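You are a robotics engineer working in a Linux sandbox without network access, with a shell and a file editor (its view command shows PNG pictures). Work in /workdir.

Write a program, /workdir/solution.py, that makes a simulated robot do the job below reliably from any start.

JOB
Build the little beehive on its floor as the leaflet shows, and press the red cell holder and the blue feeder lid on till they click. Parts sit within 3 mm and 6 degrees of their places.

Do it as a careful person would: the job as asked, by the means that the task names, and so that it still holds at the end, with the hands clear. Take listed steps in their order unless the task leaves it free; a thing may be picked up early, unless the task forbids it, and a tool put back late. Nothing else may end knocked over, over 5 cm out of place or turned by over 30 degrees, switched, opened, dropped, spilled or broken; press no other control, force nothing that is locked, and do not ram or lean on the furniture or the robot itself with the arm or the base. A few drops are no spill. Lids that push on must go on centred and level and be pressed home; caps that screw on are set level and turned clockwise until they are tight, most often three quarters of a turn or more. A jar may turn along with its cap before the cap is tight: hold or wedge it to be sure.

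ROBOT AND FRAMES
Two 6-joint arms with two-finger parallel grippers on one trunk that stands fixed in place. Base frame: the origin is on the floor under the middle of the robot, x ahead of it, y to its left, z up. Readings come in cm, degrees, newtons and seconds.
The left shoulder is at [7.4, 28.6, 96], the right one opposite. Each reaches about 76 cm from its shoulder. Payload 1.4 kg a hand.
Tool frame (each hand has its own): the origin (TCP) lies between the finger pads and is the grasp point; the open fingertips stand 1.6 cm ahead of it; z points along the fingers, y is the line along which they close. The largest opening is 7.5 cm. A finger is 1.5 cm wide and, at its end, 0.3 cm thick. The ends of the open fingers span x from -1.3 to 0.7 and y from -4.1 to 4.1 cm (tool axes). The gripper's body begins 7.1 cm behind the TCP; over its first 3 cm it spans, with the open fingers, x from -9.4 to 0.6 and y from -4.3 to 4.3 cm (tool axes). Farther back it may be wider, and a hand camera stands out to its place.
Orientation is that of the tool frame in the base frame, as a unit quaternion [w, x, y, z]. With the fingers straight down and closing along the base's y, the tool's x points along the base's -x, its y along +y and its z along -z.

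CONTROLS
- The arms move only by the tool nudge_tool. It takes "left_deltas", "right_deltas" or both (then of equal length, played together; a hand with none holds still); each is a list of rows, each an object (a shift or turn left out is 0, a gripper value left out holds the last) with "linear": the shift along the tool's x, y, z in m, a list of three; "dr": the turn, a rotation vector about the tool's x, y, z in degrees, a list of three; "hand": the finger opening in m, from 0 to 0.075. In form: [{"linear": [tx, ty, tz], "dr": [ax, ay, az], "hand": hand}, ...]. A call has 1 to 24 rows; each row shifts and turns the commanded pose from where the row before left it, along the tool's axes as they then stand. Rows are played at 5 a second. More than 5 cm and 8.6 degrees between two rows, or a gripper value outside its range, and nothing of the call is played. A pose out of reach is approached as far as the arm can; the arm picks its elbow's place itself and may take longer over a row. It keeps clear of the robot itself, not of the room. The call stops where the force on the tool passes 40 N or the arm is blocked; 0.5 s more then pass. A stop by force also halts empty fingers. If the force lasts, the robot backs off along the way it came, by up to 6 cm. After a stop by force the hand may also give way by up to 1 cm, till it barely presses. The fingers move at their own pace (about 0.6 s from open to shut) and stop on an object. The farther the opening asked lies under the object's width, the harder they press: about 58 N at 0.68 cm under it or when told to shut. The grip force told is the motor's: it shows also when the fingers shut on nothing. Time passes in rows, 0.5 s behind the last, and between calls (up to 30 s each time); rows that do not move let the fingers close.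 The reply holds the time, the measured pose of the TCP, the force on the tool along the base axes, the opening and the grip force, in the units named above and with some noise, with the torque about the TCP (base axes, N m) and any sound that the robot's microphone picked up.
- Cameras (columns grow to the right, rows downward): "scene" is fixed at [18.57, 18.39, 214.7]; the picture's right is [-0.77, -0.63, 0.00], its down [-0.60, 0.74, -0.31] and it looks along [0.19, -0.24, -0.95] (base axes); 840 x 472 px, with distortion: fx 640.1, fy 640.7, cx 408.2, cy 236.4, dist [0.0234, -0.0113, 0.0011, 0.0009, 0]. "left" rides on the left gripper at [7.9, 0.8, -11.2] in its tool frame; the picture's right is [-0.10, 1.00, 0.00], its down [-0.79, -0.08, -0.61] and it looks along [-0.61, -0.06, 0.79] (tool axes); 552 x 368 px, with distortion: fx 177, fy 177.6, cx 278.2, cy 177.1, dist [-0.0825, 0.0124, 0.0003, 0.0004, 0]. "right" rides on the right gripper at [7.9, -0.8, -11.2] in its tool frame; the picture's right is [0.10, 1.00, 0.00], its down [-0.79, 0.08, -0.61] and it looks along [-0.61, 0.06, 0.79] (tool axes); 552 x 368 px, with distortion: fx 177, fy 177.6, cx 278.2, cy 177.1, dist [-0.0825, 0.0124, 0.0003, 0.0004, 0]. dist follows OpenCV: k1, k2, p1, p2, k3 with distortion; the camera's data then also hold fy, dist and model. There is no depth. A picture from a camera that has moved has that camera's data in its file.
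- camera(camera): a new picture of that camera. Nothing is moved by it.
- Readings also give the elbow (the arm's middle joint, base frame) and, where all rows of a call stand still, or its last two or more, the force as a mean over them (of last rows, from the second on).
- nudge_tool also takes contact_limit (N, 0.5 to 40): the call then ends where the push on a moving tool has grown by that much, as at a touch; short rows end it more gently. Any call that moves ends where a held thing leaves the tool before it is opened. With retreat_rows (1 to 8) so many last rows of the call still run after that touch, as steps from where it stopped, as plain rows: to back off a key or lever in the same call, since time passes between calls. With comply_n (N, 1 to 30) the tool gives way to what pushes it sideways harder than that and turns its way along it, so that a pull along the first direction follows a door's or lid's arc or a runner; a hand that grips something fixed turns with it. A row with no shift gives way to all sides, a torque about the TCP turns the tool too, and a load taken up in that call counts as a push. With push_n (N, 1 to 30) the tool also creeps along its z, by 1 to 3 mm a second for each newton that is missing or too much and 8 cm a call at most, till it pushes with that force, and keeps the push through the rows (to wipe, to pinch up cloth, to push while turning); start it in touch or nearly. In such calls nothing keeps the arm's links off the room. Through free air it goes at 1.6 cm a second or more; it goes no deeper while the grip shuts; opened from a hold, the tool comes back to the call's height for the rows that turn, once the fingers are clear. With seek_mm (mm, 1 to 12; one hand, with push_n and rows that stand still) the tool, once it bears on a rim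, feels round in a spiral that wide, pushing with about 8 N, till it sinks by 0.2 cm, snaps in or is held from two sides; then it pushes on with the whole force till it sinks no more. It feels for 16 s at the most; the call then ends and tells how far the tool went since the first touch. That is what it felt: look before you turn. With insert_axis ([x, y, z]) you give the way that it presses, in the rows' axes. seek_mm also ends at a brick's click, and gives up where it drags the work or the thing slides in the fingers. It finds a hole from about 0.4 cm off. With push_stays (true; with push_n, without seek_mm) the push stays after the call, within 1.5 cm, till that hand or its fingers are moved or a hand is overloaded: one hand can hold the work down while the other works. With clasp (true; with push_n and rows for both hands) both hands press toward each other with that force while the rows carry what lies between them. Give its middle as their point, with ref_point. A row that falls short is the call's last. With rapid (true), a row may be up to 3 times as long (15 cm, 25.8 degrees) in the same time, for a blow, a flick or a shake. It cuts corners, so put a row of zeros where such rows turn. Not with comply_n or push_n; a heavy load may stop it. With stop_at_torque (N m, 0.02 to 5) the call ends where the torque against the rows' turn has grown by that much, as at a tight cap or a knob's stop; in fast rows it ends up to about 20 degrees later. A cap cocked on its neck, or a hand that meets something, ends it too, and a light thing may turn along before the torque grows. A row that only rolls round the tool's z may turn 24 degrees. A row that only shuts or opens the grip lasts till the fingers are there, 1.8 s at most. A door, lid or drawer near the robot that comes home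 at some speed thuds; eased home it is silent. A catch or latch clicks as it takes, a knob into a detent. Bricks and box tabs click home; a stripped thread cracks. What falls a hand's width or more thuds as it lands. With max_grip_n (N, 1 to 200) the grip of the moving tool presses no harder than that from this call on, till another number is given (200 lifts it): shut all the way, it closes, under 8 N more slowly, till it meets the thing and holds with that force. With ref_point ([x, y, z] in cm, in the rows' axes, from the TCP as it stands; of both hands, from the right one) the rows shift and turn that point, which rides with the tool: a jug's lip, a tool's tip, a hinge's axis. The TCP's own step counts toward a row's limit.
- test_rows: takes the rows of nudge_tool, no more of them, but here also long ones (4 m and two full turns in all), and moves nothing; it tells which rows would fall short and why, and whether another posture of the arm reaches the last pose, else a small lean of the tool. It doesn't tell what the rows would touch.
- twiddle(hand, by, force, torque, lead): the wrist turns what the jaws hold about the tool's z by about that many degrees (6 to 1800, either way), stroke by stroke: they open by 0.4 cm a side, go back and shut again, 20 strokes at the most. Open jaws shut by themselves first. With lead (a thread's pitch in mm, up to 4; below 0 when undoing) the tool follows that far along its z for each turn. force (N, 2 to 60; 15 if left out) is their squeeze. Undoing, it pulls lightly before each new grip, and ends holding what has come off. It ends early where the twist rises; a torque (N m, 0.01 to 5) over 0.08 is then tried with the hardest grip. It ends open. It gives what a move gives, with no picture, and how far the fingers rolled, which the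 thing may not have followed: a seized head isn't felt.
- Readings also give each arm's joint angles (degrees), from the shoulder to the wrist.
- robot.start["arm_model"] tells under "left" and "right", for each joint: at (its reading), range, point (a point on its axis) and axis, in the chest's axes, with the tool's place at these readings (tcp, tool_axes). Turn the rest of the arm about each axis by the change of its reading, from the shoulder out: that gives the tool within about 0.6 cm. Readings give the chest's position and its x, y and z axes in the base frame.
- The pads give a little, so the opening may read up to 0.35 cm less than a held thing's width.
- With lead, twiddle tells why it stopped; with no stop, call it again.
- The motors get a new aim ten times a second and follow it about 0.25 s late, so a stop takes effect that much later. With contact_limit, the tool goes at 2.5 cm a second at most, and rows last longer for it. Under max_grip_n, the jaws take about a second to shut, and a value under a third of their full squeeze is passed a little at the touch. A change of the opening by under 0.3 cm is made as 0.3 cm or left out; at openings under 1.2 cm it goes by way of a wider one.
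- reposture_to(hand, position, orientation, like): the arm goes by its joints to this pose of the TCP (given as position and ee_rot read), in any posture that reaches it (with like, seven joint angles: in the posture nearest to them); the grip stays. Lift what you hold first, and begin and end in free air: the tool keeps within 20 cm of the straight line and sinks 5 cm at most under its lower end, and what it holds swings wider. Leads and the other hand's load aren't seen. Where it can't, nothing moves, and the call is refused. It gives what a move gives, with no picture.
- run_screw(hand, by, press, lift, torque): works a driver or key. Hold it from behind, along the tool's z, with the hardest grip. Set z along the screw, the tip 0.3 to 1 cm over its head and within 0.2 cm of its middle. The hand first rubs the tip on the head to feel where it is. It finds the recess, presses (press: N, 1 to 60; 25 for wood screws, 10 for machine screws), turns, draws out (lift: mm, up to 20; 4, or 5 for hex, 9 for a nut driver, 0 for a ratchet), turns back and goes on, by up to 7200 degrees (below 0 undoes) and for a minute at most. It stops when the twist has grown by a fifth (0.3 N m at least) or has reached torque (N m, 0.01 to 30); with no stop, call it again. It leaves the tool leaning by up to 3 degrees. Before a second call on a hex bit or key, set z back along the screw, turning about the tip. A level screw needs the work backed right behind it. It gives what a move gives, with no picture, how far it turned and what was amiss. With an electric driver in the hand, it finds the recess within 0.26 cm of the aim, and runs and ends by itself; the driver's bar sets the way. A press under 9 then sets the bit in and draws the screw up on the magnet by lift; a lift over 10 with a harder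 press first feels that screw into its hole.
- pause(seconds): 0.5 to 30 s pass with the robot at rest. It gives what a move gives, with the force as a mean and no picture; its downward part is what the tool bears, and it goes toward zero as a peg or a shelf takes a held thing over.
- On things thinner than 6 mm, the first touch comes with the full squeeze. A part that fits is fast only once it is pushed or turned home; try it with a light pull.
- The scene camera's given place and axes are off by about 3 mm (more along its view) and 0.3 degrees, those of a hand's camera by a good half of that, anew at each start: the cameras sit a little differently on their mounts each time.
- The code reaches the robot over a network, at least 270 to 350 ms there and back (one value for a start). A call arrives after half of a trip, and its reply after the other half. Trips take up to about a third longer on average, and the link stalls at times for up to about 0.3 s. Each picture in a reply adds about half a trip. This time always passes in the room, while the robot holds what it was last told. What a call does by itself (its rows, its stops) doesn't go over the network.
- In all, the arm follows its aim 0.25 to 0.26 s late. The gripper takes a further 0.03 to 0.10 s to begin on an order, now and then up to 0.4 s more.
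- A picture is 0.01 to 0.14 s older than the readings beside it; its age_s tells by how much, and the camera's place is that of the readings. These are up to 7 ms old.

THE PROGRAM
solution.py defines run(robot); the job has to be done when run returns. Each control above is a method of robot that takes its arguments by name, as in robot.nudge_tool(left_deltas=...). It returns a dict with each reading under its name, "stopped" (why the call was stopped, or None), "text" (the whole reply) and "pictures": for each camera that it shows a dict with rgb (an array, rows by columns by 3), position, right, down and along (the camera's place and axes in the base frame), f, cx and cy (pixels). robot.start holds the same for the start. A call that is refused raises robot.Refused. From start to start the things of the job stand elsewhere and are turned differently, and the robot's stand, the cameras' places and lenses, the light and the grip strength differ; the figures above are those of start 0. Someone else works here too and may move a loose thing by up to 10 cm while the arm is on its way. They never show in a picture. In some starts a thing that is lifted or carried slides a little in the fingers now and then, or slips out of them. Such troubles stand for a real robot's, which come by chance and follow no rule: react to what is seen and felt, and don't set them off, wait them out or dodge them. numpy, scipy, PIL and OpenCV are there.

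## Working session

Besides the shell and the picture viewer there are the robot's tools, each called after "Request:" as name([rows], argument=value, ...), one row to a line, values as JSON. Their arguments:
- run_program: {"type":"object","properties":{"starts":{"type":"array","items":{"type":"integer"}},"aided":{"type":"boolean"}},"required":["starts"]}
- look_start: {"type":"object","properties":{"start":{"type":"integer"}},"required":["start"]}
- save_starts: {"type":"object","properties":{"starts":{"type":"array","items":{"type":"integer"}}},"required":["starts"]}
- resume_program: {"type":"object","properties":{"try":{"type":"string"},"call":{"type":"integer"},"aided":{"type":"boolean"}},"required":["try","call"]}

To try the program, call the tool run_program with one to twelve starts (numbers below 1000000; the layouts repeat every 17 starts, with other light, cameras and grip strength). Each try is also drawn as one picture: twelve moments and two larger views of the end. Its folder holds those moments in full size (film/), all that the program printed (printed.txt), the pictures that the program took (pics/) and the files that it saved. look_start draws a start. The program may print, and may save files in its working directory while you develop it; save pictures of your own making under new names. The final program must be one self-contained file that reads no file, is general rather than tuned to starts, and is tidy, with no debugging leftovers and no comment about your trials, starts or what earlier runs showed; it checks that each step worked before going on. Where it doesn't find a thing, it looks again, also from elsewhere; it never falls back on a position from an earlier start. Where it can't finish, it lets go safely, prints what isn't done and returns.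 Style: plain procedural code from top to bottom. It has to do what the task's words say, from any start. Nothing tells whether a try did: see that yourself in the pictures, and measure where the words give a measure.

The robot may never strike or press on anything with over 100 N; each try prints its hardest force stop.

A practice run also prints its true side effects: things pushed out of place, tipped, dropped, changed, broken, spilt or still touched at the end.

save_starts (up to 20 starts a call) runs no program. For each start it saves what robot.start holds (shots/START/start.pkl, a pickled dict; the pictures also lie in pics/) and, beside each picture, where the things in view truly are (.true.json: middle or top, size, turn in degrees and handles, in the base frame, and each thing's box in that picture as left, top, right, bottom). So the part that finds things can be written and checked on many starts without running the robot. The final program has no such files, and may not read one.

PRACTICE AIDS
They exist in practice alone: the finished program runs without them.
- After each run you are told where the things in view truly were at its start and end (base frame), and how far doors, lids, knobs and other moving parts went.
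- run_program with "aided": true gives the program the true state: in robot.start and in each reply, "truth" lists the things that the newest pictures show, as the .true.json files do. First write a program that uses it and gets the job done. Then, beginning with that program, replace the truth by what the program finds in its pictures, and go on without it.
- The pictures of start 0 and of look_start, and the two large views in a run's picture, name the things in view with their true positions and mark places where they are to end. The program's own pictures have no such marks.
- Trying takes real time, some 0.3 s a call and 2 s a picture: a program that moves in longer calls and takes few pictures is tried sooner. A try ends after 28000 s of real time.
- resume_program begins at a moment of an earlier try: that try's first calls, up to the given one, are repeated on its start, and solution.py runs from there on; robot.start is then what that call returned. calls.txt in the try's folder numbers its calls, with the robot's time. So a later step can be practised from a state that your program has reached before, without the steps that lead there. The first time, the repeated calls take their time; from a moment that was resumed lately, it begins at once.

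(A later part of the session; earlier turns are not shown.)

```bash
cd /workdir && export OMP_NUM_THREADS=1 OPENBLAS_NUM_THREADS=1 && cat dev/d22.py dev/tru.py dev/mock.py dev/tp.py && cd dev && timeout 300 python d22.py
```

```text
from core import *
import os,core,re
for run in sorted(os.listdir('/workdir/runs')):
    f=f'/workdir/runs/{run}/trace.txt'
    if run[:3]<'011' or not os.path.exists(f): continue
    tx=open(f).read()
    for m in re.finditer(r'\[(\d+) (\d+)s\] TROUBLE the (.*) slipped',tx):
        c,name=int(m[1]),m[3];st=re.findall(r'\[(\d+) (\d+)s\] STOPPED nudge_tool stopped in row (\d+) \((\w+) hand',tx[:m.start()])[-1];h=st[3]
        L=getlog(run);calls={e[1]:e[3] for e in L if e[0]=='call'}
        g=re.findall(r'\[(\d+) (\d+)s\] grip '+h+' 0 ',tx[:m.start()])[-1]
        p0=np.array(calls[int(g[0])][h+'_position']);p1=np.array(calls[int(st[0])][h+'_position'])
        aft=[e for e in looks(run) if e[1]>c]
        t=[x for x in aft[0][7] if TN.get(x['name'])==name or x['name']=='comb frame' and name.startswith('frame')] if aft else []
        t=min(t,key=lambda x:length(np.array(x['centre'])-p1)) if t else None
        print(run,name,'dt',int(st[1])-int(g[1]),'row',st[2],'moved',(p1-p0).round(1),'->',t and (np.round(np.array(t['centre'])-p1,1).tolist(),t['centre'][2],t['tilt']))
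    core._LOGS.clear()
from core import *
run,name=sys.argv[1:3];a,b=map(int,sys.argv[3:5]);car=PARTS[name]['carrier']
def tr(T,n):
    t=[x for x in T if TN.get(x['name'])==n]
    return t and t[0]
for e in looks(run):
    if a<=e[1]<=b and e[8]==1:
        t,c=tr(e[7],name),tr(e[7],car or name);WORLD.clear();WORLD.update(e[4][0])
        mid=carried(where(name),(SHAPES[name]['low']+SHAPES[name]['high'])/2)
        print(e[1],WORLD[name]['parent'],t and (t['centre'],t['foot_top_z'],t['yaw'],t['tilt']),'fit',mid,f'{yaw_of(where(name)):.0f} {tilt_of(where(name)):.1f} |',c and (c['centre'],c['yaw'],c['tilt']))
import sys,os,pickle,json
sys.path.insert(0,'/workdir/dev');os.chdir('/tmp')
import core
exec(compile(open('/workdir/solution.py').read(),'solution.py','exec'))
s=int(sys.argv[1]);st,log=pickle.load(open(f'/workdir/runs/008_start{s}/log.pkl','rb'));P=log[1][1]
class R:
    Refused=KeyError
    def __init__(q): q.start=st;q.T={h:read_tool(st,h) for h in HANDS};q.o={h:7.5 for h in HANDS};q.t=0
    def rep(q):
        r={'stopped':None,'text':'t: click'*any(f.name=='press_home' for f in traceback.extract_stack()),'t':q.t,'chest position':[0,0,96],'chest axes':np.eye(3)}
        for h in HANDS:
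            T=q.T[h];j=joints_for(h,T);side=1 if h=='right' else -1
            r.update({h+'_position':T[:3,3],h+'_ee_rot':np.roll(Rotation.from_matrix(T[:3,:3]).as_quat(),1),h+'_opening':q.o[h],h+'_contact_force':0,h+'_grasp_force':0,h+'_joint angles':np.insert(j*[side,1,1,1,side,side]+[0,0,0,0,90,0],2,0)})
        return r
    def nudge_tool(q,**k):
        for h in HANDS:
            rows=k.get(h+'_deltas',[]);assert len(rows)<=24
            for row in rows:
                assert length(np.array(row['linear']))<=.05 and length(np.array(row['dr']))<=8.6,row
                q.T[h]=q.T[h]@stepped(np.r_[np.array(row['linear'])*100,row['dr']]);q.t+=.2
                if 'hand' in row: q.o[h]=row['hand']*100 or W[0]
        q.t+=.85;return q.rep()
    def test_rows(q,**k):
        assert all(len(v)<=24 for v in k.values());return {'text':''}
    def reposture_to(q,**k): return q.rep()
    def camera(q,camera): q.t+=.5;return {'pictures':{camera:P[camera]}}
W=[0];_pg=plan_grasp
def plan_grasp(n,g):
    p=_pg(n,g)
    if p: W[0]=p['width']
    return p
_sv=survey
def survey(r,n,l=1):
    global fit_views
    SURVEY[:]=[(15,-25,110,75,0,0)];_sv(r,n);print(missing_things());f=fit_views
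    def fit_views(v,sp,b=1):
        a=_state();fit=f(v,sp);WORLD.update(a[0]);[ARMS[h].update(a[1][h]) for h in HANDS];return fit
    globals()['evidence']=lambda *a:1
DEV['max']=1
SLACK*=0.01;SAG*=0
_run(Spy(R()));print(DEV['call'],DEV['t'])
from core import *
def setw(s):
    st,T=load(s);BUILT.clear()
    if 'stand' not in T: T['stand']=T['dummy']@shifted(z=-1.2)
    put('stand',T['stand'])
    for n,p in T.items(): put(n,p,'stand' if n in IN_STAND else None)
    v=make_view('scene',st['pictures']['scene']);learn_table_tint(v);GROUND['bare'][:]=0;map_ground(v)
    for h in HANDS:
        u=make_view(h,st['pictures'][h]);learn_table_tint(u);map_ground(u)
    GROUND['bare']|=(CELLS[:,0]>T['grille'][0,3]-4)&(CELLS[:,0]<62)&(abs(CELLS[:,1])<40)
    for h in HANDS: assume(h,REST[h])
    return T
def whole(tag):
    t=time.time();site,way=choose_site();out=[f'{tag} site {site[0,3]:.0f},{site[1,3]:.0f},{yaw_of(site):.0f} {time.time()-t:.0f}s']
    for n in way:
        p=choose_spot(n,site);out.append(f'{n[:2]}>'+('None' if p is None else f'{p[0,3]:.0f},{p[1,3]:.0f}'))
        if p is not None: put(n,p)
    g=plan_grasp('floor',site);out.append('floor '+(f"{g['hand'][0]}{g['cost']:.0f} sl{g['slant']}" if g else 'X'));put('floor',site)
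    for n in ORDER:
        seat=site@seat_in_hive(n)
        for _ in range(3):
            cost=seating_cost(n);p=None if cost<REGRASP else choose_spot(n,site)
            if p is None or cost<min(fetching_cost(n,p,site)+6,BARRED/2): break
            g=plan_grasp(n,p);out.append(f'[{n} {cost:.0f}->{p[0,3]:.0f},{p[1,3]:.0f},{yaw_of(p):.0f} c{g["cost"]:.0f} sl{g["slant"]}]');put(n,p)
        g=plan_grasp(n,seat)
        out.append(n[:2]+':'+(f"{g['hand'][0]}{g['cost']:.0f}/{180-tilt_of(g['grasp']):.0f}" if g else 'X'))
        put(n,seat,PARTS[n]['carrier']);BUILT.append(n)
    print(' '.join(out),f'{time.time()-t:.0f}s',flush=True)
if __name__=='__main__':
  for s in map(int,sys.argv[1:]):
    T=setw(s);whole(s)
012_start13 frame 1 dt 7 row 9 moved [ 0.3 -0.1  7. ] -> ([0.3, -0.6, -11.2], 79.0, 0)
012_start6 crown dt 12 row 7 moved [-4.2 -0.5 17.1] -> ([-0.6, 1.3, -18.3], 75.2, 0)
014_start11 frame 2 dt 4 row 7 moved [-0.  -0.   3.8] -> ([0.3, 0.6, -8.7], 79.0, 0)
014_start3 crown dt 2 row 7 moved [ 0.3 -0.   3.2] -> ([1.0, 0.0, -4.4], 75.2, 0)
015_start1 holder dt 4 row 8 moved [-0.   0.   3.8] -> ([-0.5, -0.5, -5.1], 75.7, 12)
016_start11 grille dt 14 row 7 moved [14.4 35.7  6.1] -> ([-0.5, 0.2, -7.9], 74.8, 0)
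017_start35 holder dt 8 row 8 moved [-0.2 -5.2 11.4] -> ([-5.0, 7.0, -11.9], 75.4, 94)
017_start35 frame 4 dt 2 row 6 moved [-0.   0.   1.3] -> ([0.7, -0.2, -4.8], 79.0, 0)
017_start39 frame 1 dt 2 row 5 moved [ 0.2 -0.   1.5] -> ([-0.2, 0.2, -5.8], 79.0, 0)
017_start39 frame 4 dt 3 row 6 moved [0.  0.  1.2] -> ([0.0, -0.1, -5.6], 79.0, 0)
017_start39 crown dt 2 row 9 moved [0.  0.1 3.3] -> ([0.3, -0.2, -5.7], 75.2, 0)
017_start39 roof dt 9 row 12 moved [-10.7   1.7  21.3] -> ([6.7, 1.5, -26.0], 77.9, 0)
017_start45 roof dt 183 row 13 moved [-14.6  -0.2  23.4] -> ([11.2, 9.8, -27.6], 77.9, 180)
```

```bash
cd /workdir && for r in runs/01[5-7]*; do echo "== $r: $(tail -n 1 $r/printed.txt)"; grep -E "TROUBLE|SKIP|EXCEPTION" $r/trace.txt | head -14 | cut -c1-120; done
```

```text
== runs/015_start1: built 2 cpu 67
[86 133s] TROUBLE the holder doesn't sit right
[169 259s] TROUBLE the holder doesn't sit right
[189 299s] TROUBLE the holder slipped out of the fingers
[266 409s] TROUBLE the holder doesn't sit right
== runs/015_start12: built 2 cpu 35
== runs/015_start15: built 1 cpu 32
[51 95s] TROUBLE the right arm was hindered
[101 195s] TROUBLE the dish isn't where it was expected
[107 209s] TROUBLE the left arm can't get there
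[110 212s] TROUBLE the left arm can't get there
[113 216s] TROUBLE the left arm can't get there
[116 219s] TROUBLE the left arm can't get there
== runs/015_start16: built 2 cpu 31
== runs/015_start2: built 2 cpu 31
== runs/015_start3: built 0 cpu 97
[87 138s] TROUBLE the holder doesn't sit right
[176 270s] TROUBLE the holder doesn't sit right
[195 310s] TROUBLE the left hand is blocked
[204 322s] TROUBLE there is no room for the holder
[209 346s] TROUBLE there is no room for the holder
[214 370s] TROUBLE there is no room for the holder
== runs/015_start4: built 0 cpu 45
[17 38s] TROUBLE the holder isn't where it was expected
[79 142s] TROUBLE the right arm was hindered
[87 151s] TROUBLE the holder doesn't sit right
[116 212s] TROUBLE the crown isn't where it was expected
== runs/015_start7: built 2 cpu 29
[114 187s] TROUBLE the left arm was hindered
== runs/016_start1: built 0 cpu 76
[87 195s] TROUBLE no hand can take the floor
[96 208s] TROUBLE no hand can take the floor
[101 219s] TROUBLE no hand can take the floor
[106 228s] TROUBLE no hand can take the floor
[111 239s] TROUBLE no hand can take the floor
[116 249s] TROUBLE no hand can take the floor
[121 259s] TROUBLE no hand can take the floor
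[126 268s] TROUBLE no hand can take the floor
== runs/016_start10: built 14 cpu 242
[614 1252s] TROUBLE the holder doesn't sit right
== runs/016_start11: built 8 cpu 157
[29 73s] TROUBLE the grille slipped out of the fingers
[496 1002s] TROUBLE there is no room for the crown
[506 1021s] TROUBLE there is no room for the crown
[511 1030s] TROUBLE there is no room for the crown
[516 1037s] SKIP crown
== runs/016_start16: built 1 cpu 219
[17 41s] TROUBLE the grille isn't where it was expected
[250 533s] TROUBLE the block won't go in
[323 662s] TROUBLE the block won't go in
[401 796s] TROUBLE the block won't go in
[476 926s] TROUBLE the block won't go in
[563 1076s] TROUBLE the block won't go in
[637 1205s] TROUBLE the block won't go in
[720 1351s] TROUBLE the block won't go in
[796 1486s] TROUBLE the block won't go in
== runs/016_start2: built 14 cpu 259
[628 1264s] TROUBLE the right arm was hindered
[634 1272s] TROUBLE the holder doesn't sit right
[696 1387s] TROUBLE the left arm was hindered
[702 1395s] TROUBLE the holder doesn't sit right
[765 1518s] TROUBLE the holder doesn't sit right
[774 1533s] SKIP holder
== runs/016_start4: built 14 cpu 265
[677 1394s] TROUBLE the left arm was hindered
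[698 1433s] TROUBLE the left arm was hindered
[704 1442s] TROUBLE the lid doesn't sit right
[878 1792s] TROUBLE the roof won't go in
== runs/016_start7: built 12 cpu 322
[22 52s] TROUBLE the fingers missed the grille
[742 1476s] TROUBLE the right hand is blocked
[822 1629s] TROUBLE the dish isn't where it was expected
[835 1658s] TROUBLE the dish isn't where it was expected
[842 1668s] TROUBLE there is no room for the cup
[847 1691s] SKIP cup
[864 1730s] TROUBLE the dish isn't where it was expected
[881 1773s] TROUBLE the dish isn't where it was expected
[898 1816s] TROUBLE the dish isn't where it was expected
[915 1859s] TROUBLE the dish isn't where it was expected
[932 1902s] TROUBLE the dish isn't where it was expected
[949 1946s] TROUBLE the dish isn't where it was expected
[966 1989s] TROUBLE the dish isn't where it was expected
[983 2033s] TROUBLE the dish isn't where it was expected
== runs/016_start9: built 10 cpu 734
[231 477s] TROUBLE the block won't go in
[870 1717s] TROUBLE the right arm was hindered
[876 1725s] TROUBLE the holder doesn't sit right
[908 1793s] TROUBLE the crown isn't where it was expected
[928 1841s] TROUBLE the crown isn't where it was expected
[1055 2152s] TROUBLE the holder won't go in
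[1094 2246s] TROUBLE the holder doesn't sit right
[1103 2264s] SKIP holder
[1181 2445s] TROUBLE the dish won't go in
[1245 2601s] TROUBLE the dish won't go in
[1305 2744s] TROUBLE the dish won't go in
[1368 2898s] TROUBLE the dish won't go in
[1438 3072s] TROUBLE the dish won't go in
[1518 3265s] TROUBLE the dish won't go in
== runs/017_start34: built 14 cpu 264
[396 789s] TROUBLE the frame 3 doesn't sit right
== runs/017_start35: built 13 cpu 461
[83 187s] TROUBLE the holder slipped out of the fingers
[421 844s] TROUBLE the frame 4 slipped out of the fingers
[594 1184s] TROUBLE the fingers missed the holder
[645 1282s] TROUBLE the right arm was hindered
[650 1287s] TROUBLE the holder doesn't sit right
[735 1466s] TROUBLE the right arm was hindered
[740 1471s] TROUBLE the holder doesn't sit right
[750 1488s] SKIP holder
[799 1590s] TROUBLE no hand can take the cup
[935 1879s] TROUBLE the crown isn't where it was expected
[1079 2189s] TROUBLE the crown isn't where it was expected
[1224 2521s] TROUBLE the roof won't go in
[1244 2568s] TROUBLE the floor isn't where it was expected
[1275 2630s] TROUBLE the floor can't be found
== runs/017_start39: built 13 cpu 431
[280 613s] TROUBLE the frame 1 slipped out of the fingers
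[435 900s] TROUBLE the frame 4 slipped out of the fingers
[551 1122s] TROUBLE the crown isn't where it was expected
[573 1169s] TROUBLE the crown slipped out of the fingers
[807 1649s] TROUBLE the roof slipped out of the fingers
[863 1767s] TROUBLE the roof doesn't sit right
[990 2030s] TROUBLE the crown isn't where it was expected
[1034 2136s] TROUBLE the floor isn't where it was expected
[1090 2267s] TROUBLE the right hand is blocked
[1116 2326s] TROUBLE the right hand is blocked
[1142 2386s] TROUBLE the right hand is blocked
[1218 2559s] TROUBLE the roof doesn't sit right
== runs/017_start41: built 14 cpu 278
[19 52s] TROUBLE the grille isn't where it was expected
[33 92s] TROUBLE the grille isn't where it was expected
[733 1458s] TROUBLE the crown isn't where it was expected
[775 1546s] TROUBLE the roof doesn't sit right
[803 1598s] TROUBLE the crown isn't where it was expected
[854 1701s] TROUBLE the roof doesn't sit right
[863 1716s] SKIP roof
== runs/017_start45: built 13 cpu 258
[608 1220s] TROUBLE the holder doesn't sit right
[793 1605s] TROUBLE the roof isn't where it was expected
[813 1651s] TROUBLE the roof isn't where it was expected
[839 1714s] TROUBLE the roof isn't where it was expected
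[861 1767s] TROUBLE the roof isn't where it was expected
[868 1786s] TROUBLE the roof slipped out of the fingers
[898 1832s] SKIP lost roof
```

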